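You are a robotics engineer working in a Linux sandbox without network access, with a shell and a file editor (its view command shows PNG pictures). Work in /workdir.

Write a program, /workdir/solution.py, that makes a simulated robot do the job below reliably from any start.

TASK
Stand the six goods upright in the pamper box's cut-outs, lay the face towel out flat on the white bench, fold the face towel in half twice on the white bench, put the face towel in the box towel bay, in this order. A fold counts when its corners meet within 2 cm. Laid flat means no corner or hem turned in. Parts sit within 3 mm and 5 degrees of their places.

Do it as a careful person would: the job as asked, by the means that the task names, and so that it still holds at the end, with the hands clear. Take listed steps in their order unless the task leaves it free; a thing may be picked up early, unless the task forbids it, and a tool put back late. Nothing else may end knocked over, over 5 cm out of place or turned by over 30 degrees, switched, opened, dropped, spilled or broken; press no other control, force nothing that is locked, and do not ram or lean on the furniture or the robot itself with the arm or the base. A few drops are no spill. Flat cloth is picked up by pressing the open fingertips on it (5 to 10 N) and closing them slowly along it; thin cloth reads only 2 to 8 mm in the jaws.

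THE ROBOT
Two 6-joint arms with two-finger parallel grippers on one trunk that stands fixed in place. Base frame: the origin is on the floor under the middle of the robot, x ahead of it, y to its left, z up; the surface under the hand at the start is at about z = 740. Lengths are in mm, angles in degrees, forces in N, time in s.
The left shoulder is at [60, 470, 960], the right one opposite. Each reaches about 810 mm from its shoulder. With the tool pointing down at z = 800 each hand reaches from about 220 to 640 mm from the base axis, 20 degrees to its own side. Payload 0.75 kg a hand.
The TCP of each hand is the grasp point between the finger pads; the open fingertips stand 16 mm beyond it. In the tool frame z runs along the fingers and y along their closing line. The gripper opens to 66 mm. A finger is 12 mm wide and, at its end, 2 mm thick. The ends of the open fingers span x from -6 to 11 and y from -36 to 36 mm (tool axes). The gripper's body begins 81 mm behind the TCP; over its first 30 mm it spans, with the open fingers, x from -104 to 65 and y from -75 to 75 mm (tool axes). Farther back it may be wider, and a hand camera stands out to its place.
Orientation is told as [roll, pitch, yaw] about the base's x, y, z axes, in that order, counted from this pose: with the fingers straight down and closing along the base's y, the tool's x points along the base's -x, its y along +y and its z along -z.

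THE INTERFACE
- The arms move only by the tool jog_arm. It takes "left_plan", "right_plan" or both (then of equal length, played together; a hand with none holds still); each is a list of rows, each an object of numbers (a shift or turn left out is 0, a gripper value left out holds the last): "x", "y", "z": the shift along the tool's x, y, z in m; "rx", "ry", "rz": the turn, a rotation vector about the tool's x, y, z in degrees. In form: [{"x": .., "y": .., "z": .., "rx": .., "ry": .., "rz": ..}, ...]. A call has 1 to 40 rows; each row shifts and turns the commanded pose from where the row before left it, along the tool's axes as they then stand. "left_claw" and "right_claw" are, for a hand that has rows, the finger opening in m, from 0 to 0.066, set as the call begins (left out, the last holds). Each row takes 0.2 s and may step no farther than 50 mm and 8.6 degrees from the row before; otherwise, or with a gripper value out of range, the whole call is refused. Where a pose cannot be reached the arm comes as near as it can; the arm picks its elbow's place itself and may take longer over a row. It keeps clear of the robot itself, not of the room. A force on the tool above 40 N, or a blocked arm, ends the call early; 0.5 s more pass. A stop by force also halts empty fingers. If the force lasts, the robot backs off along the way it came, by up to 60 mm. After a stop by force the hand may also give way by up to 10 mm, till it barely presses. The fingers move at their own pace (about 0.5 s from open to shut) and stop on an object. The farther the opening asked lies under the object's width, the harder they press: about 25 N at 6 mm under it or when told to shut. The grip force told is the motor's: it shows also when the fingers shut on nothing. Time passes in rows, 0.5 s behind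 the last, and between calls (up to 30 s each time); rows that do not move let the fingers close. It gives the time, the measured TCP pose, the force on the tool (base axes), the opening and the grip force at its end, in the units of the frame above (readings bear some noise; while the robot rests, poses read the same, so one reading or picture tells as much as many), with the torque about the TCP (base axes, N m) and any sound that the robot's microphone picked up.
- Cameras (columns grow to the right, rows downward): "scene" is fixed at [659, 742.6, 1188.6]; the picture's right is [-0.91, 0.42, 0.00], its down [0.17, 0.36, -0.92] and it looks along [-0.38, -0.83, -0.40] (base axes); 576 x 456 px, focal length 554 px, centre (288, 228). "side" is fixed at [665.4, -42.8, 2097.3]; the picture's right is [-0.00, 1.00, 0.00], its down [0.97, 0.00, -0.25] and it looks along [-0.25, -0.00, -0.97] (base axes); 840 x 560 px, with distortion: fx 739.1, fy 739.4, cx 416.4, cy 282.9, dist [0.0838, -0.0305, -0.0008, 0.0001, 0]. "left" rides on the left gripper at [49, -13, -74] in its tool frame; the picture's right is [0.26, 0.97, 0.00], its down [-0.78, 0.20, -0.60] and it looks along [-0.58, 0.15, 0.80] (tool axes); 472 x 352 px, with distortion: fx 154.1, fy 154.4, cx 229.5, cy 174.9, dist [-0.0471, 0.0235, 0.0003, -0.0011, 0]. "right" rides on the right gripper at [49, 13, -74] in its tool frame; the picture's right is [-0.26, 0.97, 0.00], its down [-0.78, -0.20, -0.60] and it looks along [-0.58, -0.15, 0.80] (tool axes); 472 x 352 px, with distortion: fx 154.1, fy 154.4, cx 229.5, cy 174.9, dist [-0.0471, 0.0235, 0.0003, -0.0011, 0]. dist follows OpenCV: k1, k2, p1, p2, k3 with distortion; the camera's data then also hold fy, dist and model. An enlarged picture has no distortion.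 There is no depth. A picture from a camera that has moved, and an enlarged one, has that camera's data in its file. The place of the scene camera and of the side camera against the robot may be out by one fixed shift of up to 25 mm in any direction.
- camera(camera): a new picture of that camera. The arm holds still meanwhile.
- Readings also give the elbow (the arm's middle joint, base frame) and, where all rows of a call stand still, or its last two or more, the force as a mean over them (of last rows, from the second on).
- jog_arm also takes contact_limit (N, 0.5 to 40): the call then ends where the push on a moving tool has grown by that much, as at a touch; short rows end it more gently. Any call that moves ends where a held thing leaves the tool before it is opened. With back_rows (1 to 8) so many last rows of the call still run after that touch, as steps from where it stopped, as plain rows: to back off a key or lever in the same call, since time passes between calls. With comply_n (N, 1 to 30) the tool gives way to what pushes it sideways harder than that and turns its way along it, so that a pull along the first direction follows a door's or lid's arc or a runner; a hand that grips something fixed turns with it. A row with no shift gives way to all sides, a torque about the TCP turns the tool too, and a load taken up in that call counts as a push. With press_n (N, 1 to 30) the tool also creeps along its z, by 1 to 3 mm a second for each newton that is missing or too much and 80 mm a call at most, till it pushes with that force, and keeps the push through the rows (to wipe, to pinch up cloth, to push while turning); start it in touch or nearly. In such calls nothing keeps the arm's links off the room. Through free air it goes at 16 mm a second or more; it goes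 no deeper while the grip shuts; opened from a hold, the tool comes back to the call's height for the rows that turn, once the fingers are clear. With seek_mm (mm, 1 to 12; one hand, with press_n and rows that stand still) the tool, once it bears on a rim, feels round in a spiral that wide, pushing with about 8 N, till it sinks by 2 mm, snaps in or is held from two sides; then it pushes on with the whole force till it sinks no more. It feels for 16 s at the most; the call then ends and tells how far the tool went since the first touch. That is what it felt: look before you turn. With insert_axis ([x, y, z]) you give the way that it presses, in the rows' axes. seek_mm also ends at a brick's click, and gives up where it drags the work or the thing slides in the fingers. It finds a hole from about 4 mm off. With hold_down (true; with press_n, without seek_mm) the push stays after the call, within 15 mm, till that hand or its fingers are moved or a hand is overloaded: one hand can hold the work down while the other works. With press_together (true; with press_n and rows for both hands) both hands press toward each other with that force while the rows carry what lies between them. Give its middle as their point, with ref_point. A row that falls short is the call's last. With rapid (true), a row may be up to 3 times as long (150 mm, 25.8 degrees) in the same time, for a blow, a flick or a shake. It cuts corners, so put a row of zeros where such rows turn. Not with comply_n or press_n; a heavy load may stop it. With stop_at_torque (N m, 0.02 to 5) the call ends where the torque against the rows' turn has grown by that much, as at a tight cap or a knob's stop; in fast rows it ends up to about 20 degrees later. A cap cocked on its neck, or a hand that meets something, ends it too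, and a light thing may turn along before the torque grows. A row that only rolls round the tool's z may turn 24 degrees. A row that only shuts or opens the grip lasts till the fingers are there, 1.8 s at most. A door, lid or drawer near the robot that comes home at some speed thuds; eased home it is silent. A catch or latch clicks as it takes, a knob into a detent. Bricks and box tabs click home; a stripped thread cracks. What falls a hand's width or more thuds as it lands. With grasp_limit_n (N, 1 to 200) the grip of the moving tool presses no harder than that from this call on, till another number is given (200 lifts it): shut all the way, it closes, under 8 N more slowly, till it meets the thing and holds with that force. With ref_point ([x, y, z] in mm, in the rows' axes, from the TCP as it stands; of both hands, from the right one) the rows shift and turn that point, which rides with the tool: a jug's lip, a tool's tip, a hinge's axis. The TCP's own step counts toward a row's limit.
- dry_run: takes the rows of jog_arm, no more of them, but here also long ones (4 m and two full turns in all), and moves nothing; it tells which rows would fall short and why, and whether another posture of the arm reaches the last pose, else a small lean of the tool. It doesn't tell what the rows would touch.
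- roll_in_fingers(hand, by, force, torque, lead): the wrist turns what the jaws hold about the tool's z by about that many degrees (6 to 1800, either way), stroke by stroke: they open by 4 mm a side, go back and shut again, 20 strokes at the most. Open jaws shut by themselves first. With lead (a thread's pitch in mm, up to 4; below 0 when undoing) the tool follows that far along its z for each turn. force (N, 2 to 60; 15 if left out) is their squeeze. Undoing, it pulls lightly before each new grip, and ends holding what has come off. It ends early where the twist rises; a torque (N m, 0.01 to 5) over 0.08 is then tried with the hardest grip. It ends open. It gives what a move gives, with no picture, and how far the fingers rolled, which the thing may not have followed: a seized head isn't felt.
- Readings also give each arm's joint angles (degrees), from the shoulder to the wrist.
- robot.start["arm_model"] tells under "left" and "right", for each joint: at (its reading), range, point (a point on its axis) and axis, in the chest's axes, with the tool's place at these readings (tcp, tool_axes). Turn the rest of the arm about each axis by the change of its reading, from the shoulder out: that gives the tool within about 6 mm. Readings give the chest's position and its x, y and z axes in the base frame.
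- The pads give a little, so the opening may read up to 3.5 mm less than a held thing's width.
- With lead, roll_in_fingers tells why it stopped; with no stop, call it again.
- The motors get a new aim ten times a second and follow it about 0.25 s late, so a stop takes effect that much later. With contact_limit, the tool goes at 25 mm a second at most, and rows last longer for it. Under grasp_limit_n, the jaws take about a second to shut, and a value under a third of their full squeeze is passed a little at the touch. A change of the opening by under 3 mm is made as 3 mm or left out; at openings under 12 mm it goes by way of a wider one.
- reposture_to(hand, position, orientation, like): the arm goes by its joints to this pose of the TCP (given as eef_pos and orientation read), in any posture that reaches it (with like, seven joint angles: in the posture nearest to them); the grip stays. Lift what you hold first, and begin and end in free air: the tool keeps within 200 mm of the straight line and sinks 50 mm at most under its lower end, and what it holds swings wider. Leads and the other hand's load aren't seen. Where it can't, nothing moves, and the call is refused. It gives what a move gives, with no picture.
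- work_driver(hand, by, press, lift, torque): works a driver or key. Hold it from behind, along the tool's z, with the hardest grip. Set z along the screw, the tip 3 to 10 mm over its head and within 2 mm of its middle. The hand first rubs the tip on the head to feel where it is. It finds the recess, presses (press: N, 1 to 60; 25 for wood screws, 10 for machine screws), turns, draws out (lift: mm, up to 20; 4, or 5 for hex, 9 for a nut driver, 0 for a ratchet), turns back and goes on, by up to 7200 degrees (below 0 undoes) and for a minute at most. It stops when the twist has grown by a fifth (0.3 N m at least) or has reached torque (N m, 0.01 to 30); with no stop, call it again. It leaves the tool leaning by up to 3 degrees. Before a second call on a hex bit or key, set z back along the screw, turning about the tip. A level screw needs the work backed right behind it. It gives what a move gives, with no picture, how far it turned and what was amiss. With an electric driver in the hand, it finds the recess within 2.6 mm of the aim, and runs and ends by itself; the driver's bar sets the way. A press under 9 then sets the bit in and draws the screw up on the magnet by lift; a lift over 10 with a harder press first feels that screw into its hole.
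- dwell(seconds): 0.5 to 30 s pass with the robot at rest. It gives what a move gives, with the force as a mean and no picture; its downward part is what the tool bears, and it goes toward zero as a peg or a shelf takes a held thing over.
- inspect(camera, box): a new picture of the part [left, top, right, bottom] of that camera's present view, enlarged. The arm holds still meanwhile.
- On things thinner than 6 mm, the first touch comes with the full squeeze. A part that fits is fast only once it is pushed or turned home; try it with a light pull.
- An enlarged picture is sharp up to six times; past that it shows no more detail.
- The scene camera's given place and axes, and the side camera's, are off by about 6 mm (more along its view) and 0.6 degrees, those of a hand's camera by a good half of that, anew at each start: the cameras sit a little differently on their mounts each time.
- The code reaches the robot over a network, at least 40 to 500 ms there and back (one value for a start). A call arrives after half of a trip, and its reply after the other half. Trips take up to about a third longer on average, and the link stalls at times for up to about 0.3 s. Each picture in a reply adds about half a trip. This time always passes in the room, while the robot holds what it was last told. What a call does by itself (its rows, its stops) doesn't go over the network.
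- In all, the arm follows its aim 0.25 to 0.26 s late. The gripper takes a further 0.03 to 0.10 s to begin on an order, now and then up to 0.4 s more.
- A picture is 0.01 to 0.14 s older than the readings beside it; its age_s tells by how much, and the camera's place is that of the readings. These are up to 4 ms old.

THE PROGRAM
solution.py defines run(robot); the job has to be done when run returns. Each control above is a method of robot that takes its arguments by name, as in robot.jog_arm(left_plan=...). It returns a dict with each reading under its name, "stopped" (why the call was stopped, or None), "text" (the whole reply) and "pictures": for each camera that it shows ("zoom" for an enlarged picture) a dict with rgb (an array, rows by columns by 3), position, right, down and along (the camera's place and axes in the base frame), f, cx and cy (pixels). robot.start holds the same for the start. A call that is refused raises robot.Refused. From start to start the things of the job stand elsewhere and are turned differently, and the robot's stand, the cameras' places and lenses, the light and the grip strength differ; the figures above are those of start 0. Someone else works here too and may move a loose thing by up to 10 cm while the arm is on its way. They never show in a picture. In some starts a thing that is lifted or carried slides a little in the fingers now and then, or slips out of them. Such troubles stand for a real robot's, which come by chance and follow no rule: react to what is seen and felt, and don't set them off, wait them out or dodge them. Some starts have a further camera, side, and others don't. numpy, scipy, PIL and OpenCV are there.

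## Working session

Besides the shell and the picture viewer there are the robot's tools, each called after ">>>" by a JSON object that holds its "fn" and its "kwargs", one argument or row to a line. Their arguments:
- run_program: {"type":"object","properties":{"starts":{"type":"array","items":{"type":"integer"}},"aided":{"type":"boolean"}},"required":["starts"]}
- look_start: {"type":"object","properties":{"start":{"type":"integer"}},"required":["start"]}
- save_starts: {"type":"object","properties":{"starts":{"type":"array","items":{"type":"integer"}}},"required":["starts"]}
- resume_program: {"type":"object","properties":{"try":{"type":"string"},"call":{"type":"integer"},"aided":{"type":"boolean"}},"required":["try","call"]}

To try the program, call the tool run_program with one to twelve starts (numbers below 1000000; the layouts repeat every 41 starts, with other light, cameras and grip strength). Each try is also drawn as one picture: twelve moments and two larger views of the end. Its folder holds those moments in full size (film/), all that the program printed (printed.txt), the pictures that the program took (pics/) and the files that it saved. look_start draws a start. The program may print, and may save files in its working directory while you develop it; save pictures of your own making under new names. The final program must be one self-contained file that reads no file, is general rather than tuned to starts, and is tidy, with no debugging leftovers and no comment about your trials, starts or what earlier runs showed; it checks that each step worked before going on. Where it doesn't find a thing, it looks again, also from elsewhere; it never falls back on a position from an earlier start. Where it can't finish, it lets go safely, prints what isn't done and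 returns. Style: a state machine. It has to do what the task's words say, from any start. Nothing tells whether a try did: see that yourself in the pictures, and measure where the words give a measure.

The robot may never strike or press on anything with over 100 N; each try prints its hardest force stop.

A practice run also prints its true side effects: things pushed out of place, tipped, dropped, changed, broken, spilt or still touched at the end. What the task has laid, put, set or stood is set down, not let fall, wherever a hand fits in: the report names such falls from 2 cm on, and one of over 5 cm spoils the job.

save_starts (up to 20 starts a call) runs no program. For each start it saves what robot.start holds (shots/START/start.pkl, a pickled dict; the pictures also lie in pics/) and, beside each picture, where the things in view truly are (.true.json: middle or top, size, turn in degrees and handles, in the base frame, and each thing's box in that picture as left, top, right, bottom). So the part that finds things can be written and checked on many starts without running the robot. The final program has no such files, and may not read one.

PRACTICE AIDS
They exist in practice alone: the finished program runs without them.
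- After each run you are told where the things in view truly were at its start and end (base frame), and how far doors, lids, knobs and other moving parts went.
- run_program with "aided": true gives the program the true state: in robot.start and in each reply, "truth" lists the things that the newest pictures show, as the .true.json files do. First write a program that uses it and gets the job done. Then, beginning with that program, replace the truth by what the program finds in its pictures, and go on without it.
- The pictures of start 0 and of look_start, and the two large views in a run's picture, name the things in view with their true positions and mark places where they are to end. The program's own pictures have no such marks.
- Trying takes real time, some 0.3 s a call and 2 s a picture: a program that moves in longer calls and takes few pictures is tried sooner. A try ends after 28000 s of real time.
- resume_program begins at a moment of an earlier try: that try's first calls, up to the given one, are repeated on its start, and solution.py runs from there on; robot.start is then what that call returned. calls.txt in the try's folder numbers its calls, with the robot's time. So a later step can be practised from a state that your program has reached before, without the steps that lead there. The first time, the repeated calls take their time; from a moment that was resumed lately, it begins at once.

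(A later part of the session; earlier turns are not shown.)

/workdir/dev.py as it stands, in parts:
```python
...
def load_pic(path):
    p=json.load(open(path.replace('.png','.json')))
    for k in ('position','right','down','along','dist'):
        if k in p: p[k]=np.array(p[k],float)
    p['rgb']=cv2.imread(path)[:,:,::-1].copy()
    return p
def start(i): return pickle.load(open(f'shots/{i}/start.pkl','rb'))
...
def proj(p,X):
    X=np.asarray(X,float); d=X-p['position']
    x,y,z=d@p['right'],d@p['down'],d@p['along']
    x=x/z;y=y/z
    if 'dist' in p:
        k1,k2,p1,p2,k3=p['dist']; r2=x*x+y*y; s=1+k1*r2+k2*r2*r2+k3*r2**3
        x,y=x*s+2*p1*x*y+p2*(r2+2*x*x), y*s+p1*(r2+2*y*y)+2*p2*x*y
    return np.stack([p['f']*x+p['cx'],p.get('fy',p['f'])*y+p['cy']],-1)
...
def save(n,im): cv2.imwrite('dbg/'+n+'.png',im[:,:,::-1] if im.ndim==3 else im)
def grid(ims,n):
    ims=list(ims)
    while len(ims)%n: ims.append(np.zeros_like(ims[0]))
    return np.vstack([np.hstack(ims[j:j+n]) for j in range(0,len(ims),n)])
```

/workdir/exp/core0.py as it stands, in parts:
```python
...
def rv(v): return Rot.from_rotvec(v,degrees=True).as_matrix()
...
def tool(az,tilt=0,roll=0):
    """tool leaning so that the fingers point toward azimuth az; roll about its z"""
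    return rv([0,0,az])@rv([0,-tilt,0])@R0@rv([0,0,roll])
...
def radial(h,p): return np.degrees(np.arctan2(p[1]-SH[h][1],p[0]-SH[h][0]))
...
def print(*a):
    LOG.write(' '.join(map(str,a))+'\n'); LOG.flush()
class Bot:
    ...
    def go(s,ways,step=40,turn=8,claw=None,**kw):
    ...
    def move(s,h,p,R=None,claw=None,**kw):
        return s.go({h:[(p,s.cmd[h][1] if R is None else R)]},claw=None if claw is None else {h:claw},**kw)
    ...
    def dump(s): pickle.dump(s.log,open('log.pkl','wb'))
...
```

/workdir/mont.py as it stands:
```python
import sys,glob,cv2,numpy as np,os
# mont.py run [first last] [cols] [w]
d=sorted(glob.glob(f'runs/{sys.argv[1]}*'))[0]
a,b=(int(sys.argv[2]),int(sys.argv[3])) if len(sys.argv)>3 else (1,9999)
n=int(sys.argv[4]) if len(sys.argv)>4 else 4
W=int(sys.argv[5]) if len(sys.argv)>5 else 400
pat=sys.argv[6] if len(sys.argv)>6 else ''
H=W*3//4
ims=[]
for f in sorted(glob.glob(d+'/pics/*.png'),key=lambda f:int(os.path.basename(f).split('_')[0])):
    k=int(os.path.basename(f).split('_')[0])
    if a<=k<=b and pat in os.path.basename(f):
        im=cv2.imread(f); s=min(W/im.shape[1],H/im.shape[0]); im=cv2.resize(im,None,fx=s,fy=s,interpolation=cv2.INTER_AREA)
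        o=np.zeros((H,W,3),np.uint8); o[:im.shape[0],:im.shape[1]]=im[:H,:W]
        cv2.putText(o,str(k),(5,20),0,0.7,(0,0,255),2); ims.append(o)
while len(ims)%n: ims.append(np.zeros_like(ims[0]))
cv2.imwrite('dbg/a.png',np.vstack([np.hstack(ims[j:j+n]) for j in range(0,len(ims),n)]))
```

```bash
cd /workdir; cut -c1-170 runs/008_start26/log.txt | sed "s/{'name.*//"; python3 - <<'EOF'
from dev import *
fs=sorted(glob.glob('runs/008_start26/pics/*.png'))
ims=[cv2.imread(f)[:,:,::-1] for f in fs[4:]]
ims=[cv2.resize(i,(472,352)) for i in ims if i.shape[1]<600]
save('a',grid(ims,4))
EOF
```

```text
  BOX [411.0, 0.0, 760.0] -81.0 0 
#2 left t=3.3 (3.3/1.5) at [505.9  16.6 829.6] err [-3.9  1.  -0.4] [0.6 0.4 0.2] F [-11.1, 10.8, 2.1] w 66.0 g 0.1  
#8 left t=9.1 (5.8/1.5) at [376.4  93.7 841.1] err [ 0.5  0.  -8.9] [ 0.6  0.4 -0.2] F [7.7, -9.4, -4.7] w 30.0 g 0.0  
#9 left t=11.2 (2.1/1.1) at [377.4  91.9 776.7] err [ 1.5 -1.8  4.7] [-0.2 -0.2 -0.1] F [-0.1, -0.9, 2.8] w 30.0 g 0.0  
#11 left t=14.0 (2.8/1.8) at [377.5  91.7 775.6] err [ 1.6 -2.   3.6] [-0.2 -0.2 -0.6] F [0.6, -1.1, 5.7] w 3.6 g 33.4  
  BOX [413.0, -3.0, 760.0] -81.0 0 
#14 left t=16.9 (2.9/1.7) at [373.  111.3 775.9] err [ -2.9 -12.4   3.9] [-0.8 -0.3 -0.7] F [7.2, -10.6, 6.2] w 3.6 g 33.3  
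  BOX [409.0, 17.0, 762.0] -80.0 1 
#16 left t=19.8 (2.9/2.8) at [375.1 118.1 775.5] err [-0.8 -5.6  3.5] [-0.7  0.   4.4] F [2.5, -6.1, 6.0] w 6.0 g 33.3  
  BOX [406.0, 23.0, 760.0] -83.0 0 
#18 left t=22.9 (3.1/2.5) at [375.8 119.4 775.5] err [-0.1 -4.3  3.5] [-0.4 -0.2 -3.1] F [0.8, -0.8, 6.9] w 3.8 g 33.6  
  BOX [405.0, 23.0, 760.0] -84.0 0 
#20 left t=25.8 (2.9/2.4) at [430.3 117.9 775.5] err [-5.6 -5.8  3.5] [-0.2  0.1 -0.3] F [-10.6, 8.4, 7.7] w 3.6 g 33.1  
  BOX [466.0, 24.0, 760.0] -80.0 0 
#22 left t=28.5 (2.7/2.0) at [388.7 125.3 775.5] err [12.8  1.6  3.5] [-0.7 -0.6  1.2] F [10.8, -6.4, 4.5] w 3.6 g 32.2  
  BOX [427.0, 32.0, 761.0] -78.0 1 
#24 left t=30.9 (2.4/1.7) at [374.6 128.4 795.8] err [ -1.3   4.7 -16.2] [1.3 1.1 0.3] F [6.6, -4.7, -9.1] w 3.6 g 33.3  
  BOX [410.0, 36.0, 778.0] -79.0 2 
#26 left t=33.6 (2.7/1.8) at [374.2 128.5 796.7] err [ -1.7   4.8 -15.3] [1.4 1.2 0.3] F [5.5, -5.3, -8.7] w 3.6 g 33.1  
#28 left t=35.9 (2.3/1.7) at [378.3 123.6 775.8] err [ 2.4 -0.1  3.8] [-0.1 -0.1  0.4] F [0.4, -0.7, 3.2] w 3.6 g 32.6  
  BOX [416.0, 30.0, 760.0] -79.0 0 
#30 left t=38.3 (2.4/1.8) at [374.2 142.  775.6] err [ -1.7 -11.7   3.6] [-0.8 -0.4 -0.7] F [6.8, -9.8, 5.3] w 3.6 g 33.1  
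  BOX [410.0, 48.0, 762.0] -80.0 1 
#32 left t=40.9 (2.6/1.5) at [378.  150.2 773.9] err [ 2.1 -3.5  1.9] [-0.6 -0.2  0.4] F [1.6, -1.4, 1.1] w 29.6 g 0.0  
#33 left t=42.7 (1.8/1.1) at [374.8 156.4 903.5] err [-1.1  2.7 -8.5] [0.7 1.1 0.3] F [0.7, -0.9, -4.8] w 29.6 g 0.0  
  BOX [410.0, 48.0, 760.0] -80.0 0 
```

View /workdir/dbg/a.png

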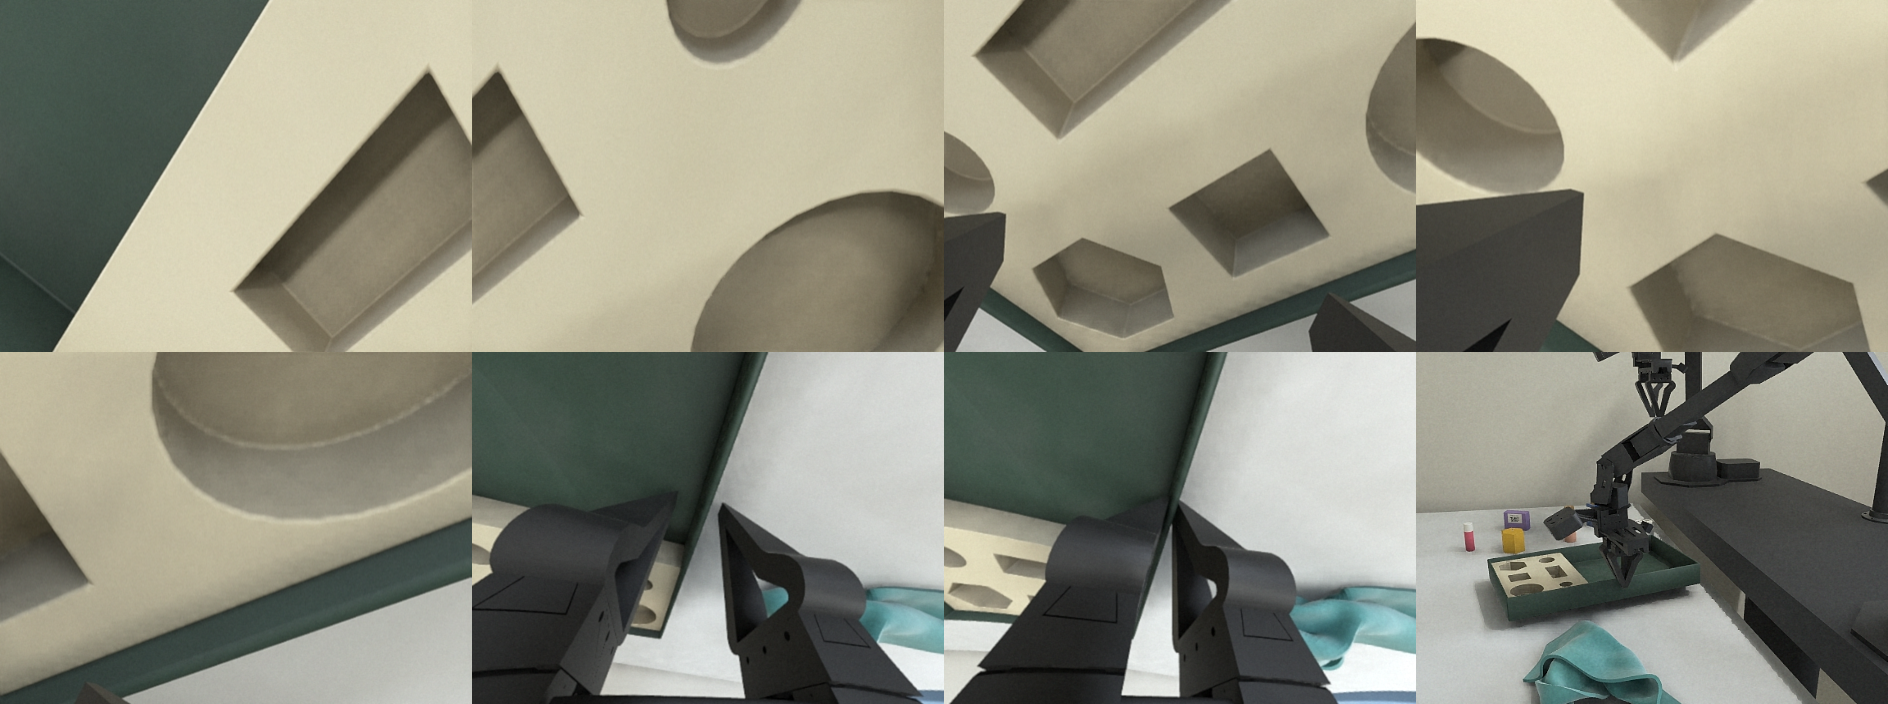

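```bash
cd /workdir
cat > fit0.py <<'EOF'
from dev import *
from scipy.spatial.transform import Rotation as Rot
from scipy.optimize import least_squares
def poly(V,step=3,margin=1.5):
    P=[];N=[]
    for a,b in zip(V,np.roll(V,-1,0)):
        L=np.linalg.norm(b-a);t=(b-a)/L
        for s in np.linspace(margin,L-margin,max(2,int(L/step))): P.append(a+s*t);N.append([t[1],-t[0]])
    return np.array(P),np.array(N)
def circ(r,step=3):
    a=np.linspace(0,2*np.pi,int(2*np.pi*r/step),endpoint=False);N=np.c_[np.cos(a),np.sin(a)];return r*N,N
def rect(w,h): return np.array([[-w,-h],[w,-h],[w,h],[-w,h]])/2
def hexa(f): a=np.radians(np.arange(6)*60);return f/np.sqrt(3)*np.c_[np.cos(a),np.sin(a)]
H=[((-67,68),circ(10.6)),((-3,68),poly(rect(60.4,26.4))),((64,68),circ(15.1)),((-62,130),circ(26.1)),((0,130),poly(rect(34.4,34.4))),((60,130),poly(hexa(46.4)))]
P=[];N=[];ID=[]
for k,(c,(p,n)) in enumerate(H): P.append(p+c);N.append(n);ID+= [k]*len(p)
p,n=poly(rect(192,130)); P.append(p+[0,96]);N.append(-n);ID+=[6+(0 if a[1]<-.5 else 1 if a[0]>.5 else 2 if a[1]>.5 else 3) for a in n]
p,n=poly(rect(200,330),5); P.append(p);N.append(n);ID+=[10]*len(p)
P=np.vstack(P);N=np.vstack(N);ID=np.array(ID)
def model(q):
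    z=np.where(ID==10,39.5,q[0]);X=np.c_[P,z].copy()
    for k in range(6): X[ID==k,:2]+=q[1+3*k:3+3*k]+N[ID==k]*q[3+3*k]
    X[ID==6,1]+=q[19]
    return X
def cam(p,x):
    R=Rot.from_rotvec(x[3:],degrees=True).as_matrix();o=dict(p);o['position']=p['position']+x[:3]
    for k in('right','down','along'):o[k]=R@p[k]
    return o
def world(X,b):
    a=np.radians(b[2]);c,s=np.cos(a),np.sin(a);return X@np.array([[c,s,0],[-s,c,0],[0,0,1]])+[b[0],b[1],740]
def search(p,X,b,L):
    g=np.log(cv2.GaussianBlur(p['rgb'].astype(np.float32).mean(2),(0,0),0.6)+20)
    W=world(X,b);q=proj(p,W);T=np.c_[-N[:,1],N[:,0],0*ID]
    t=proj(p,world(X+T*.1,b))-q;t/=np.linalg.norm(t,axis=1)[:,None];n=np.c_[t[:,1],-t[:,0]]
    n*=np.sign(((proj(p,world(X+np.c_[N,0*ID]*.1,b))-q)*n).sum(1))[:,None]
    s=np.arange(-L,L+.01,.25);S=(q[:,None]+s[None,:,None]*n[:,None]).astype(np.float32)-0.5*OFF
    pr=cv2.remap(g,S[...,0],S[...,1],cv2.INTER_LINEAR,borderValue=np.nan)
    d=pr[:,4:]-pr[:,:-4];ok=np.isfinite(d).all(1);d=np.nan_to_num(d)
    k=np.argmax(np.minimum(d,.15+0.1*d)*np.exp(-(s[2:-2]/L)**2),1)
    ok&=(d[np.arange(len(d)),k]>0.03)&((W-p['position'])@p['along']>10)
    cp=world(np.zeros((1,3)),b)[0];a=np.radians(b[2]);C=Rot.from_euler('z',-a).apply(p['position']-cp)
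    facing=((C[:2]-X[:,:2])*N).sum(1)
    ok&=~((ID==10)&(facing>0))
    ok&=~((ID>=6)&(ID<10)&(facing<0))
    return q+s[2:-2][k][:,None]*n,n,ok
OFF=0
def fit(p,b,q,x=np.zeros(6),Ls=(24,16,10,6,4,3)):
    X=model(q)
    for L in Ls:
        e,n,ok=search(cam(p,x),X,b,L);W=world(X,b)[ok]
        x=least_squares(lambda x:np.r_[((proj(cam(p,x),W)-e[ok])*n[ok]).sum(1),x[:3]/20,x[3:]/5],x,loss='cauchy',f_scale=L/8).x
    r=((proj(cam(p,x),W)-e[ok])*n[ok]).sum(1)
    return x,e,n,ok,r
if __name__=='__main__':
    q=np.zeros(20);q[0]=28
    D=[]
    for run,b in(('006_start1',(496,-34,88)),('006_start36',(452,-42,110))):
        for f in sorted(glob.glob(f'runs/{run}/pics/*_right.png'))[1:]:
            p=load_pic(f);best=None
            for x0 in [np.zeros(6)]+[np.r_[0,0,0,a,c,0] for a in(-4,4) for c in(-4,4)]:
                x,e,n,ok,r=fit(p,b,q,x0);sc=(abs(r)<.6).sum()
                if best is None or sc>best[0]:best=(sc,x,e,n,ok,r)
            D.append([p,b,*best[1:]])
    for it in range(3):
        def res(v):
            X=model(v[:20]);return np.concatenate([((proj(cam(d[0],v[20+6*i:26+6*i]),world(X,d[1])[d[5]])-d[3][d[5]])*d[4][d[5]]).sum(1) for i,d in enumerate(D)])
        v=least_squares(res,np.r_[q,np.concatenate([d[2] for d in D])],loss='cauchy',f_scale=.3,max_nfev=12).x;q=v[:20]
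        for i,d in enumerate(D): d[2:]=fit(d[0],d[1],q,v[20+6*i:26+6*i],(4,3))
        print(np.round(q,2))
    for d in D:
        p,x=d[0],d[2];c=cam(p,x)
        # tcp from camera
        Mt=np.array([[-0.26,0.97,0],[-0.78,-0.2,-0.6],[-0.58,-0.15,0.8]]);o=Mt@-np.array([49,13,-74.])
        tc=lambda c:c['position']+o@np.array([c['right'],c['down'],c['along']])
        print(np.round(x,1),'tcp',np.round(tc(c)-tc(p),1),(abs(d[6])<.6).sum(),len(d[6]),np.round(np.median(abs(d[6])),2))
    pickle.dump((q,D),open('dbg/fit0.pkl','wb'))
EOF
time python3 fit0.py
```

```text
[30.9   0.55 -0.19 -0.25  0.38 -0.14 -0.36  0.35 -0.15 -0.38  0.59 -0.36
 -0.34  0.38 -0.23 -0.33  0.34 -0.14 -0.34  1.01]
[32.09  0.77 -0.29 -0.39  0.59 -0.17 -0.53  0.51 -0.19 -0.55  0.82 -0.45
 -0.46  0.55 -0.3  -0.51  0.46 -0.16 -0.51  1.51]
[32.76  0.88 -0.33 -0.47  0.71 -0.17 -0.61  0.58 -0.19 -0.63  0.96 -0.47
 -0.52  0.65 -0.33 -0.61  0.51 -0.16 -0.59  1.81]
[ -3.3   7.7 -11.4   0.4  -2.3  -1.5] tcp [ 0.4  7.1 -9.5] 585 594 0.02
[ -2.    7.6 -11.1   0.4  -2.   -1.4] tcp [ 1.3  7.  -9.4] 544 553 0.02
[ -1.2   3.7 -11.1   0.6  -2.   -1.4] tcp [ 1.3  3.1 -9.3] 582 604 0.02
[ -4.4  10.7 -10.1  -0.   -2.   -1.4] tcp [-0.7 10.4 -9.7] 451 462 0.22
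[ -3.8  -0.8 -10.1   0.7  -2.   -1.5] tcp [-2.3 -0.8 -9.5] 521 536 0.02
[-11.2  10.1  -8.6   0.   -2.7  -1.5] tcp [-6.6 10.9 -9.9] 473 484 0.22
[ -1.9   7.6 -11.    0.4  -2.   -1.4] tcp [ 1.4  7.1 -9.3] 537 550 0.01
[ -2.2   7.5 -11.6   0.4  -2.1  -1.2] tcp [ 1.1  7.1 -9.9] 503 519 0.24
[-0.1 10.  -7.4  0.9 -1.4 -1. ] tcp [ 2.   9.8 -5.4] 508 515 0.02
[ 0.7 12.1 -2.7  1.2 -0.5 -0.3] tcp [ 1.3 12.2 -0.9] 428 434 0.23
[-2.4 13.2 -5.5 -0.2 -1.  -1.4] tcp [ 0.  12.5 -5.4] 389 397 0.23
[ 1.3  7.1 -5.5  1.7 -1.  -0. ] tcp [ 2.   8.2 -3.5] 467 473 0.08
[ -1.8   7.5 -11.1   0.4  -2.   -1.4] tcp [ 1.5  6.9 -9.4] 541 557 0.01
[ -3.4   6.9 -12.8  -0.   -2.3  -1.7] tcp [  0.5   6.  -11.5] 558 580 0.02
[ -7.1   5.9 -14.7  -0.1  -3.   -1.5] tcp [ -2.4   5.  -13.3] 527 539 0.03
[ -1.7   7.7 -11.1   0.4  -2.   -1.3] tcp [ 1.6  7.1 -9.4] 540 552 0.03
[-3.8 -3.1  2.7 -0.6  1.1 -3.2] tcp [-3.6 -6.2  1.6] 559 632 0.21
[-3.9 -1.6  3.2 -0.9  1.1 -3.3] tcp [-3.6 -5.2  2. ] 564 611 0.2
[-0.9  1.5  2.8 -1.1  1.2 -3.4] tcp [-2.7 -2.9  1.8] 547 590 0.03
[-4.4 -5.7  2.7 -0.9  1.2 -3.4] tcp [-3.  -7.4  1.7] 537 580 0.02
[ 4.1  1.   1.6 -1.   1.3 -3.4] tcp [ 0.  -2.   1.7] 432 470 0.23
[-1.5 -9.2  1.8 -0.9  1.1 -3.5] tcp [-0.4 -8.4  1.8] 441 505 0.24
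[-3.7 -1.7  3.  -0.9  1.2 -3.3] tcp [-3.5 -5.2  1.7] 563 605 0.23
[-4.5 -1.9  2.3 -0.9  1.  -3.2] tcp [-4.1 -5.3  1.2] 447 475 0.23
[-3.8 -1.7  0.9 -0.4  1.9 -3.2] tcp [-3.  -5.  -1.2] 497 507 0.04
[-4.9  0.7 -1.4  0.3  2.7 -2.7] tcp [-3.5 -2.1 -4.1] 487 492 0.02
[-5.7 -2.1  0.5  0.2  3.  -2.2] tcp [-4.8 -2.8 -0.5] 496 517 0.23
[ 1.   0.4 -0.5  0.   0.6 -4. ] tcp [ 1.7 -5.  -1.3] 479 487 0.02
[-3.8 -1.6  3.2 -1.   1.2 -3.3] tcp [-3.6 -5.2  1.9] 574 614 0.04
[-3.2 -1.3  5.1 -1.5  0.6 -3.2] tcp [-3.4 -4.9  4.5] 506 580 0.2
[-5.5 -1.5  3.4 -1.5  0.  -3.1] tcp [-5.2 -4.9  3.2] 533 540 0.02
[-3.9 -1.7  3.2 -0.9  1.2 -3.3] tcp [-3.6 -5.2  1.9] 582 618 0.22
real	0m39.642s
user	0m45.476s
sys	0m0.961s
```

```bash
cd /workdir; python3 - <<'EOF'
s=open('fit0.py').read()
s=s.replace("""    k=np.argmax(np.minimum(d,.15+0.1*d)*np.exp(-(s[2:-2]/L)**2),1)
""","""    pk=np.zeros_like(d,bool);pk[:,1:-1]=(d[:,1:-1]>=d[:,:-2])&(d[:,1:-1]>d[:,2:])
    k=np.argmax(pk*np.minimum(d,.15+0.1*d)*np.exp(-(s[2:-2]/L)**2),1).clip(1,d.shape[1]-2)
    i=np.arange(len(d));a0,a1,a2=d[i,k-1],d[i,k],d[i,k+1];sub=np.clip((a0-a2)/(2*(a0-2*a1+a2)-1e-9),-.5,.5)*.25
""").replace("q+s[2:-2][k][:,None]*n","q+(s[2:-2][k]+sub)[:,None]*n")
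s=s.replace("g=np.log(cv2.GaussianBlur(p['rgb'].astype(np.float32).mean(2),(0,0),0.6)+20)","g=cv2.GaussianBlur(p['rgb'].astype(np.float32).mean(2),(0,0),0.6)/160")
s=s.replace("S[...,1],cv2.INTER_LINEAR","S[...,1],cv2.INTER_CUBIC").replace("OFF=0","import sys\nOFF=float(sys.argv[1]) if len(sys.argv)>1 else 1").replace("q[0]=28","q[0]=32")
s=s.replace("print(np.round(q,2))","print(np.round(q,2),np.mean([np.median(abs(d[6])) for d in D]))")
open('fit0.py','w').write(s)
EOF
python3 fit0.py 0 | head -6 | tail -2;  python3 fit0.py 1 | tail -34 | head -6
cat > kin0.py <<'EOF'
from fit0 import *
q,D=pickle.load(open('dbg/fit0.pkl','rb'))
def chain(am,ang):
    R=np.eye(3);t=np.zeros(3);A=[];Pn=[]
    for j in (0,1,3,4,5,6):
        a=np.array(am['axis'][j]);p=np.array(am['point'][j])+[0,0,960]
        A.append(R@a);Pn.append(R@p+t)
        Q=Rot.from_rotvec(a*(ang[j]-am['at'][j]),degrees=True).as_matrix();t=t+R@(p-Q@p);R=R@Q
    return np.array(A),np.array(Pn),R@(np.array(am['tcp'])+[0,0,960])+t,R@np.array(am['tool_axes']).T
for r,(run,st) in enumerate((('006_start1',1),('006_start36',36))):
    am=start(st)['arm_model']['right'];L=[l[3] for l in pickle.load(open(f'runs/{run}/log.pkl','rb')) if l[0]=='pic' and l[1]=='right']
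    M=[];Y=[]
    for d,l in zip(D[r*16:r*16+16],L):
        A,Pn,tcp,Rt=chain(am,l['right_joint angles']);c=d[0]['position'];k=np.pi/180
        if r==0 and len(M)<5: print(np.round(tcp-l['right_eef_pos'],2))
        J=np.vstack([np.cross(A,c-Pn).T*k,A.T])
        masses=[((Pn[1]+Pn[2])/2,.8,1),((Pn[2]+Pn[4])/2,.75,2),(Pn[4]+(tcp-Pn[4])*.45,.75,4)]
        tau=np.array([sum(A[j]@np.cross((m-Pn[j])/1000,[0,0,-9.8*w]) for m,w,lk in masses if lk>=j or lk==4) for j in range(6)])
        mount=np.block([[Rt,np.zeros((3,3))],[np.zeros((3,3)),Rt]])
        bx=np.zeros((6,3));bx[0,0]=bx[1,1]=1;bx[:3,2]=np.cross([0,0,1],c-[*d[1][:2],740])*k;bx[5,2]=1
        M.append(np.hstack([J,J*tau,mount,bx]));Y.append(d[2])
    M=np.array(M);Y=np.array(Y);w=np.array([1,1,1,3,3,3])/.3
    for name,sig in (('off',[2]*6+[1e-4]*6),('off+flex',[2]*6+[1]*6)):
        sg=np.array(sig+[3]*3+[.4]*3+[.4,.4,.4])
        Aa=np.vstack([(M*w[None,:,None]).reshape(-1,21),np.diag(1/sg)]);x=np.linalg.lstsq(Aa,np.r_[(Y*w).ravel(),np.zeros(21)],rcond=None)[0]
        print(run,name,np.round(x,2),'\n  rms',np.round((M@x-Y).std(0),2))
EOF
python3 kin0.py
```

```text
[32.65  0.98 -0.35 -0.34  0.98 -0.26 -0.45  1.01 -0.29 -0.37  1.03 -0.36
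 -0.35  0.92 -0.27 -0.47  0.94 -0.16 -0.44  2.38] 0.13452181149776032
[32.65  1.06 -0.29 -0.32  1.11 -0.2  -0.45  1.11 -0.23 -0.39  1.12 -0.23
 -0.31  1.07 -0.22 -0.47  1.03 -0.17 -0.48  2.44] 0.1331632700879744
[ -2.2   8.4 -11.4   0.1  -1.9  -1.7] tcp [ 1.2  7.3 -9.9] 576 589 0.16
[ -1.3   7.9 -11.1   0.1  -1.7  -1.5] tcp [ 1.8  7.  -9.7] 527 546 0.13
[ -0.6   4.2 -11.2   0.3  -1.6  -1.5] tcp [ 1.4  3.3 -9.7] 550 593 0.14
[ -4.1  10.7 -10.4  -0.1  -1.9  -1.6] tcp [ -0.3  10.3 -10.1] 434 454 0.17
[-0.14 -0.1  -0.58]
[ 0.02 -0.02 -0.55]
[-0.26  0.21  0.18]
[-0.37  0.09 -0.44]
[-0.27 -0.    0.07]
006_start1 off [ 1.08 -0.47  0.59 -1.44 -1.53  2.14  0.    0.    0.    0.    0.    0.
 -5.   -3.69 11.08 -0.04  0.32  0.07 -1.66 -1.56 -0.75] 
  rms [0.59 0.48 0.34 0.08 0.11 0.06]
006_start1 off+flex [ 1.08 -0.92 -0.16 -1.44 -1.52  2.12  0.    0.05  0.26  0.6   0.56  0.
 -4.87 -3.71 11.48 -0.05  0.31  0.07 -1.45 -1.34 -0.78] 
  rms [0.59 0.49 0.23 0.09 0.09 0.06]
006_start36 off [-0.41 -0.02 -0.42  0.25  2.16  2.85 -0.   -0.   -0.   -0.    0.   -0.
  2.29  2.89  0.69  0.05  0.03  0.11  0.79  0.86 -0.05] 
  rms [0.58 0.37 0.26 0.08 0.11 0.05]
006_start36 off+flex [-0.41  0.23 -0.51  0.25  2.18  2.86  0.   -0.03  0.01 -0.02  0.2  -0.
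  2.26  2.9   0.76  0.06  0.04  0.11  0.65  0.71 -0.04] 
  rms [0.58 0.38 0.2  0.09 0.1  0.05]
```

```bash
cd /workdir
cat > exp/e4.py <<'EOF'
def run(robot):
    b=Bot(robot); rng=np.random.default_rng(0)
    h='right'
    b.move('left',[300,470,1050],tool(0))
    for P,tl in (([400,-150,880],0),([560,-60,880],25)):
        P=np.array(P,float);R=tool(radial(h,P),tl)
        for mode in ('none','slow','roll','roll1','shake','hold'):
            print(mode)
            for k in range(5):
                d=rng.normal(size=3);d*=rng.choice([4,25])/np.linalg.norm(d)
                p=P+d; w=[(p,R)]
                if mode=='slow': w=[(p,R,3)]
                if mode=='roll': w+=[(p,R@rv([0,0,a])) for a in (5,-2.5,2.5,0)]
                if mode=='roll1': w+=[(p,R@rv([0,0,a])) for a in (1,-1,1,-1,1,-1,0)]
                if mode=='shake': w+=[(p+np.array([a*.5,a*.5,a]),R) for a in (-8,8,-6,6,-4,4,0)]
                if mode=='hold': w+=[(p,R)]*12
                b.go({h:w})
    b.dump()
EOF
cat exp/core0.py exp/e4.py > solution.py
```

```text
(no output)
```

>>> {"fn": "run_program", "kwargs": {
  "starts": [1,2,7]
}}

```text
start 1: the program ran to its end; ended at 127 s after 61 calls; force stops 0; side effects: none; picture: runs/009_start1/film.png
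truly, at the start (base frame, mm): pamper box middle [496.0, -34.0, 760.0], turned 88.0 degrees; lip balm middle [482.0, -333.0, 773.0], turned -92.0 degrees; guest soap middle [297.0, -451.0, 764.0], turned 34.0 degrees; salts tube middle [363.0, -457.0, 784.0], turned 22.0 degrees; butter tin middle [429.0, -216.0, 761.0], turned -10.0 degrees; bath oil bottle middle [427.0, -366.0, 781.0], turned 134.0 degrees; beeswax candle middle [350.0, -384.0, 764.0], turned -1.0 degrees; face towel middle [343.0, 310.0, 763.0], its own corners [[419.0, 335.0, 749.0], [354.0, 270.0, 742.0], [416.0, 281.0, 743.0], [269.0, 413.0, 743.0]], 22% lying open; white bench top [490.0, 60.0, 740.0], turned -90.0 degrees; box towel bay top [561.0, -36.0, 744.0], turned 88.0 degrees
truly, at the end (base frame, mm): pamper box middle [496.0, -34.0, 760.0], turned 88.0 degrees; lip balm middle [482.0, -333.0, 773.0], turned -92.0 degrees; guest soap middle [297.0, -451.0, 764.0], turned 34.0 degrees; salts tube middle [363.0, -457.0, 784.0], turned 22.0 degrees; butter tin middle [429.0, -216.0, 761.0], turned -10.0 degrees; bath oil bottle middle [427.0, -366.0, 781.0], turned 134.0 degrees; beeswax candle middle [350.0, -384.0, 764.0], turned -1.0 degrees; face towel middle [343.0, 310.0, 763.0], its own corners [[419.0, 335.0, 749.0], [354.0, 270.0, 742.0], [416.0, 281.0, 743.0], [269.0, 413.0, 743.0]], 22% lying open; white bench top [490.0, 60.0, 740.0], turned -90.0 degrees; box towel bay top [561.0, -36.0, 744.0], turned 88.0 degrees

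start 2: the program ran to its end; ended at 128 s after 61 calls; force stops 0; side effects: none; picture: runs/009_start2/film.png
truly, at the start (base frame, mm): pamper box middle [475.0, -24.0, 760.0], turned 116.0 degrees; lip balm middle [463.0, -349.0, 773.0], turned -134.0 degrees; guest soap middle [290.0, -363.0, 764.0], turned 94.0 degrees; salts tube middle [488.0, -232.0, 784.0], turned 48.0 degrees; butter tin middle [449.0, -434.0, 761.0], turned -147.0 degrees; bath oil bottle middle [627.0, -454.0, 781.0], turned 71.0 degrees; beeswax candle middle [568.0, -301.0, 764.0], turned -146.0 degrees; face towel middle [445.0, 340.0, 761.0], its own corners [[513.0, 342.0, 775.0], [452.0, 292.0, 743.0], [508.0, 276.0, 743.0], [383.0, 466.0, 743.0]], 25% lying open; white bench top [590.0, 60.0, 740.0], turned -90.0 degrees; box towel bay top [533.0, 4.0, 744.0], turned 116.0 degrees
truly, at the end (base frame, mm): pamper box middle [475.0, -24.0, 760.0], turned 116.0 degrees; lip balm middle [463.0, -349.0, 773.0], turned -134.0 degrees; guest soap middle [290.0, -363.0, 764.0], turned 94.0 degrees; salts tube middle [488.0, -232.0, 784.0], turned 48.0 degrees; butter tin middle [449.0, -434.0, 761.0], turned -147.0 degrees; bath oil bottle middle [627.0, -454.0, 781.0], turned 71.0 degrees; beeswax candle middle [568.0, -301.0, 764.0], turned -146.0 degrees; face towel middle [445.0, 340.0, 761.0], its own corners [[513.0, 342.0, 775.0], [452.0, 292.0, 743.0], [508.0, 276.0, 743.0], [383.0, 466.0, 743.0]], 25% lying open; white bench top [590.0, 60.0, 740.0], turned -90.0 degrees; box towel bay top [533.0, 4.0, 744.0], turned 116.0 degrees

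start 7: the program ran to its end; ended at 146 s after 61 calls; force stops 0; side effects: none; picture: runs/009_start7/film.png
truly, at the start (base frame, mm): pamper box middle [524.0, 26.0, 760.0], turned -91.0 degrees; lip balm middle [449.0, -230.0, 773.0], turned 69.0 degrees; guest soap middle [475.0, -296.0, 764.0], turned -141.0 degrees; salts tube middle [398.0, -296.0, 784.0], turned 38.0 degrees; butter tin middle [282.0, -311.0, 761.0], turned 24.0 degrees; bath oil bottle middle [555.0, -184.0, 781.0], turned -11.0 degrees; beeswax candle middle [319.0, -181.0, 764.0], turned -158.0 degrees; face towel middle [475.0, 332.0, 764.0], its own corners [[551.0, 366.0, 753.0], [494.0, 291.0, 743.0], [550.0, 309.0, 743.0], [378.0, 425.0, 743.0]], 23% lying open; white bench top [590.0, 60.0, 740.0], turned -90.0 degrees; box towel bay top [459.0, 27.0, 744.0], turned -91.0 degrees
truly, at the end (base frame, mm): pamper box middle [524.0, 26.0, 760.0], turned -91.0 degrees; lip balm middle [449.0, -230.0, 773.0], turned 69.0 degrees; guest soap middle [475.0, -296.0, 764.0], turned -141.0 degrees; salts tube middle [398.0, -296.0, 784.0], turned 38.0 degrees; butter tin middle [282.0, -311.0, 761.0], turned 24.0 degrees; bath oil bottle middle [555.0, -184.0, 781.0], turned -11.0 degrees; beeswax candle middle [319.0, -181.0, 764.0], turned -158.0 degrees; face towel middle [475.0, 332.0, 764.0], its own corners [[551.0, 366.0, 753.0], [494.0, 291.0, 743.0], [550.0, 309.0, 743.0], [378.0, 425.0, 743.0]], 23% lying open; white bench top [590.0, 60.0, 740.0], turned -90.0 degrees; box towel bay top [459.0, 27.0, 744.0], turned -91.0 degrees
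```

```bash
cd /workdir; for r in runs/009*; do head -1 $r/log.txt | cut -c1-40; ls -l --time-style=full-iso $r/solution.py $r/log.txt | cut -c30-70; done; cat > kin1.py <<'EOF'
from dev import *
from scipy.spatial.transform import Rotation as Rot
import sys
def chain(am,ang):
    R=np.eye(3);t=np.zeros(3);A=[];Pn=[]
    for j in (0,1,3,4,5,6):
        a=np.array(am['axis'][j]);p=np.array(am['point'][j])+[0,0,960]
        A.append(R@a);Pn.append(R@p+t)
        Q=Rot.from_rotvec(a*(ang[j]-am['at'][j]),degrees=True).as_matrix();t=t+R@(p-Q@p);R=R@Q
    return np.array(A),np.array(Pn)
np.set_printoptions(suppress=True,linewidth=200,precision=2,floatmode='fixed',sign=' ')
run=sys.argv[1];st=int(run.split('start')[1]);h='right'
am=start(st)['arm_model'][h];prev=None
for l in pickle.load(open(f'runs/{run}/log.pkl','rb')):
    if l[0]=='go' and h in l[1]:
        r=l[2];A,Pn=chain(am,r[h+'_joint angles']);p=np.array(r[h+'_eef_pos']);R=Rot.from_euler('xyz',r[h+'_orientation'],degrees=True).as_matrix()@np.diag([-1,1,-1])
        J=np.vstack([np.cross(A,p-Pn).T*np.pi/180,A.T]);c=l[1][h]
        e=np.r_[p-c[0],Rot.from_matrix(R@c[1].T).as_rotvec(degrees=True)]
        d=np.zeros(6) if prev is None else np.r_[c[0]-prev[0],Rot.from_matrix(c[1]@prev[1].T).as_rotvec(degrees=True)];prev=c
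        print(np.linalg.solve(J,d)[:3].clip(-9,9),np.linalg.solve(J,e),e[:3].round(1))
EOF
python3 kin1.py 009_start1 | awk '{print} NR%5==0{print "-"}'
```

```text
#1 left t=2.4 (2.4/1.4) at [ 301.9  469.
 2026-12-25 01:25:17.478449976 +0000 runs
 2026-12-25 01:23:55.265429496 +0000 runs
#1 left t=2.6 (2.6/1.5) at [ 301.3  469.
 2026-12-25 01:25:14.008268673 +0000 runs
 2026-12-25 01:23:55.146999523 +0000 runs
#1 left t=2.6 (2.6/1.6) at [ 303.1  470.
 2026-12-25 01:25:26.206582946 +0000 runs
 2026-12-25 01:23:58.177324063 +0000 runs
[ 0.00 -0.00 -0.00] [-0.07 -0.13 -0.18  0.11  0.61 -0.04] [-0.60 -0.80  2.00]
[ 0.35 -0.05  0.14] [-0.28 -0.03 -0.33  0.21  0.46 -0.50] [ 1.30 -1.00  1.80]
[-0.54  0.65  0.25] [ 0.02 -0.31 -0.62  0.22  0.63 -0.20] [ 0.60  1.70  5.50]
[-2.07 -2.88  4.75] [-0.08  1.32 -0.83  0.18  0.51  0.01] [ 0.80  0.60 -6.60]
[ 2.38  2.25 -3.99] [ 0.02 -0.21  0.02  0.11  0.09 -0.36] [-0.50  0.30  1.60]
-
[ 1.08  5.09 -8.56] [-0.13 -0.29  0.11  0.11  0.18 -0.20] [-0.00 -1.10  1.90]
[-1.74 -4.06  6.20] [ 0.18  1.35 -0.57  0.11  0.42  0.11] [-1.50  1.10 -8.30]
[-1.16  0.06  4.29] [ 0.22  1.20 -0.60  0.08  0.50  0.05] [-1.70  1.20 -6.80]
[ 2.86  1.24 -1.52] [-0.11  0.03  0.19  0.12  0.27 -0.20] [-1.20 -1.90 -1.20]
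[-0.88 -0.88 -3.46] [ 0.26  1.01  0.16  0.13  0.13  0.08] [-3.80 -0.20 -8.90]
-
[-0.87 -0.30  0.95] [ 0.07  1.27 -0.51  0.21  0.24  0.15] [-0.80  1.00 -7.90]
[-1.90 -0.47 -2.50] [ 0.13  1.23  0.16  0.05  0.01  0.17] [ -2.70  -0.80 -10.80]
[ 2.28  1.38  0.68] [ 0.17 -0.10 -0.14 -0.11 -0.06  0.18] [ 0.10  1.50  1.50]
[ 0.51  2.18 -6.58] [ 0.01 -0.13  0.04 -0.11 -0.01  0.40] [ 0.20 -0.20  0.90]
[-1.47  1.88  3.23] [ 0.08 -0.19 -0.43 -0.11  0.32  0.48] [ 0.90  1.30  3.70]
-
[-1.91 -5.80  4.97] [ 0.06  1.18 -0.46  0.18 -0.01 -0.25] [ 0.10  1.40 -7.30]
[ 3.18  5.94 -4.76] [ 0.09 -0.22 -0.01  0.11  0.33 -0.29] [-1.30  0.30  1.90]
[-0.58 -4.68  2.99] [ 0.08  0.96 -0.16  0.10 -0.30 -0.40] [-0.30  1.10 -7.00]
[ 2.90  0.74  1.52] [ 0.08  0.25 -0.40  0.01  0.25 -0.25] [ 0.20  1.20 -0.10]
[-2.81  0.80 -2.74] [ 0.03 -0.27  0.06  0.00  0.11 -0.21] [-0.40 -0.10  1.90]
-
[ 0.27 -0.58 -0.39] [-0.19  0.28 -0.31 -0.00  0.13 -0.23] [ 1.70 -0.50 -0.80]
[-3.02  1.55 -0.50] [-0.13 -0.20 -0.23  0.01  0.23  0.03] [ 1.30 -0.30  2.80]
[ 2.74 -1.40  0.18] [ 0.10  0.78 -0.01  0.11  0.13  0.02] [-1.90 -0.20 -6.30]
[ 0.53 -0.27  5.77] [-0.22  0.83 -0.21  0.11  0.18 -0.31] [ 0.30 -1.60 -5.60]
[ 0.04  0.50 -5.47] [-0.03  0.60 -0.51  0.11  0.41 -0.11] [ 0.30  0.50 -2.40]
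-
[ 2.34  2.29 -2.81] [ 0.03 -0.52  0.37  0.09 -0.15 -0.14] [-0.90 -0.20  2.50]
[-3.22 -1.25  1.68] [-0.05  0.86 -0.50  0.11  0.34  0.17] [ 0.30  0.20 -4.70]
[ 0.14  0.20 -0.28] [-0.12  0.58 -0.13  0.11  0.15  0.10] [-0.00 -0.90 -4.10]
[ 0.22 -1.43  1.81] [-0.01  1.10 -0.37  0.11  0.17 -0.08] [-0.30  0.10 -7.10]
[-1.52 -3.09  2.06] [ 0.19  1.07 -0.49  0.10 -0.08  0.21] [ 0.00  2.50 -6.20]
-
[-1.65  9.00 -9.00] [ 0.27 -0.28  0.40  0.11  0.68 -0.04] [-4.80  0.40 -0.50]
[-2.57  0.54 -1.47] [ 0.07  0.12 -0.39 -0.18  0.57  0.39] [-0.50 -0.00  0.40]
[ 2.62  0.92 -1.74] [ 0.30 -0.07 -0.23  0.27  0.70 -0.19] [-3.60  2.40  1.30]
[-0.19  1.04 -1.60] [ 0.29 -0.09 -0.20  0.05  0.69  0.10] [-3.10  1.80  1.30]
[-0.12  8.88 -9.00] [ 0.15 -0.28  0.28 -0.05  0.40  0.12] [-2.50  0.10  0.80]
-
[ 0.41 -6.29  9.00] [-0.09  2.60 -2.24  0.19  1.54 -0.23] [  0.30  -0.40 -16.70]
[ 1.68 -2.43  6.07] [-0.05  2.13 -1.41  0.13  1.17 -0.16] [ -0.80  -1.00 -16.10]
[ 0.14 -0.73 -1.95] [-0.17  2.22 -1.02  0.19  0.99 -0.30] [ -0.80  -2.50 -19.20]
[-3.10  9.00 -9.00] [ 0.20  0.12 -0.30  0.04  0.28  0.13] [-1.50  1.90  0.20]
[ 0.90 -4.10  9.00] [-0.19  2.22 -1.61  0.40  0.99 -0.35] [  0.40  -0.80 -15.90]
-
[ 0.75  9.00 -9.00] [ 0.08  0.99 -2.18 -0.04  1.29  0.31] [ 0.70  1.60  1.20]
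[-0.53 -5.00  9.00] [ 0.15  2.13 -1.34  0.27  0.71  0.03] [ -1.90   1.60 -16.20]
[-0.07 -0.91  0.38] [ 0.14  2.23 -1.55  0.43  1.01 -0.15] [ -2.20   1.90 -16.40]
[-1.70 -1.38  5.81] [-0.01  2.11 -1.41  0.16  1.00  0.39] [ -0.90  -0.10 -15.70]
[ 1.51  2.08 -6.59] [ 0.29  0.52 -1.00  0.02  0.77  0.40] [-1.50  3.10 -0.40]
-
[ 0.14 -0.30  0.58] [ 0.16  0.80 -0.61 -0.03  0.21 -0.16] [-0.60  1.70 -5.30]
[-0.75 -3.56  8.71] [ 0.18  1.89 -1.04  0.12  0.95 -0.14] [ -2.70   0.80 -15.20]
[ 1.02  7.28 -9.00] [ 0.03  0.48 -1.02  0.01  0.73 -0.02] [ 0.60  1.00  0.10]
[-0.23 -0.18 -4.85] [ 0.21  1.25 -1.76  0.11  1.00 -0.27] [-0.30  3.30 -4.10]
[-0.55  9.00 -9.00] [ 0.14  1.50 -3.09  0.07  1.89 -0.38] [ 0.20  2.60  0.40]
-
[-0.94 -9.00  9.00] [-0.09  1.59 -1.32  0.13  1.14 -0.21] [  0.20  -0.60 -10.50]
[ 1.47  4.91 -5.86] [ 0.02  0.75 -1.60  0.13  1.05 -0.10] [ 1.20  1.80  0.60]
[-1.69  5.07 -7.87] [-0.10  1.21 -2.46  0.11  1.55 -0.09] [ 2.40  0.90  0.10]
[ 4.02 -0.99 -1.89] [ 0.14  1.47 -2.33  0.21  1.55 -0.21] [-0.30  2.70 -3.60]
[-2.52 -2.81  6.94] [-0.01  1.84 -1.75  0.02  1.11 -0.06] [  0.60   0.50 -10.80]
-
[-0.08 -1.32 -2.67] [ 0.07  1.97 -0.60 -0.06  0.53  0.14] [ -1.80  -0.80 -18.80]
[ 0.38  1.19  2.76] [ 0.05  0.78 -1.61  0.12  1.12 -0.07] [ 0.90  1.90  0.20]
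[-0.17 -0.69  5.39] [ 0.23  1.64 -1.28  0.09  0.94  0.02] [ -2.00   1.90 -11.20]
[ 0.37  9.00 -9.00] [ 0.08  1.90 -3.94  0.10  2.24 -0.02] [ 1.50  2.90  0.80]
[-0.23 -8.34  9.00] [ 0.26  2.76 -2.67  0.08  1.51  0.06] [ -0.70   3.50 -15.70]
-
```

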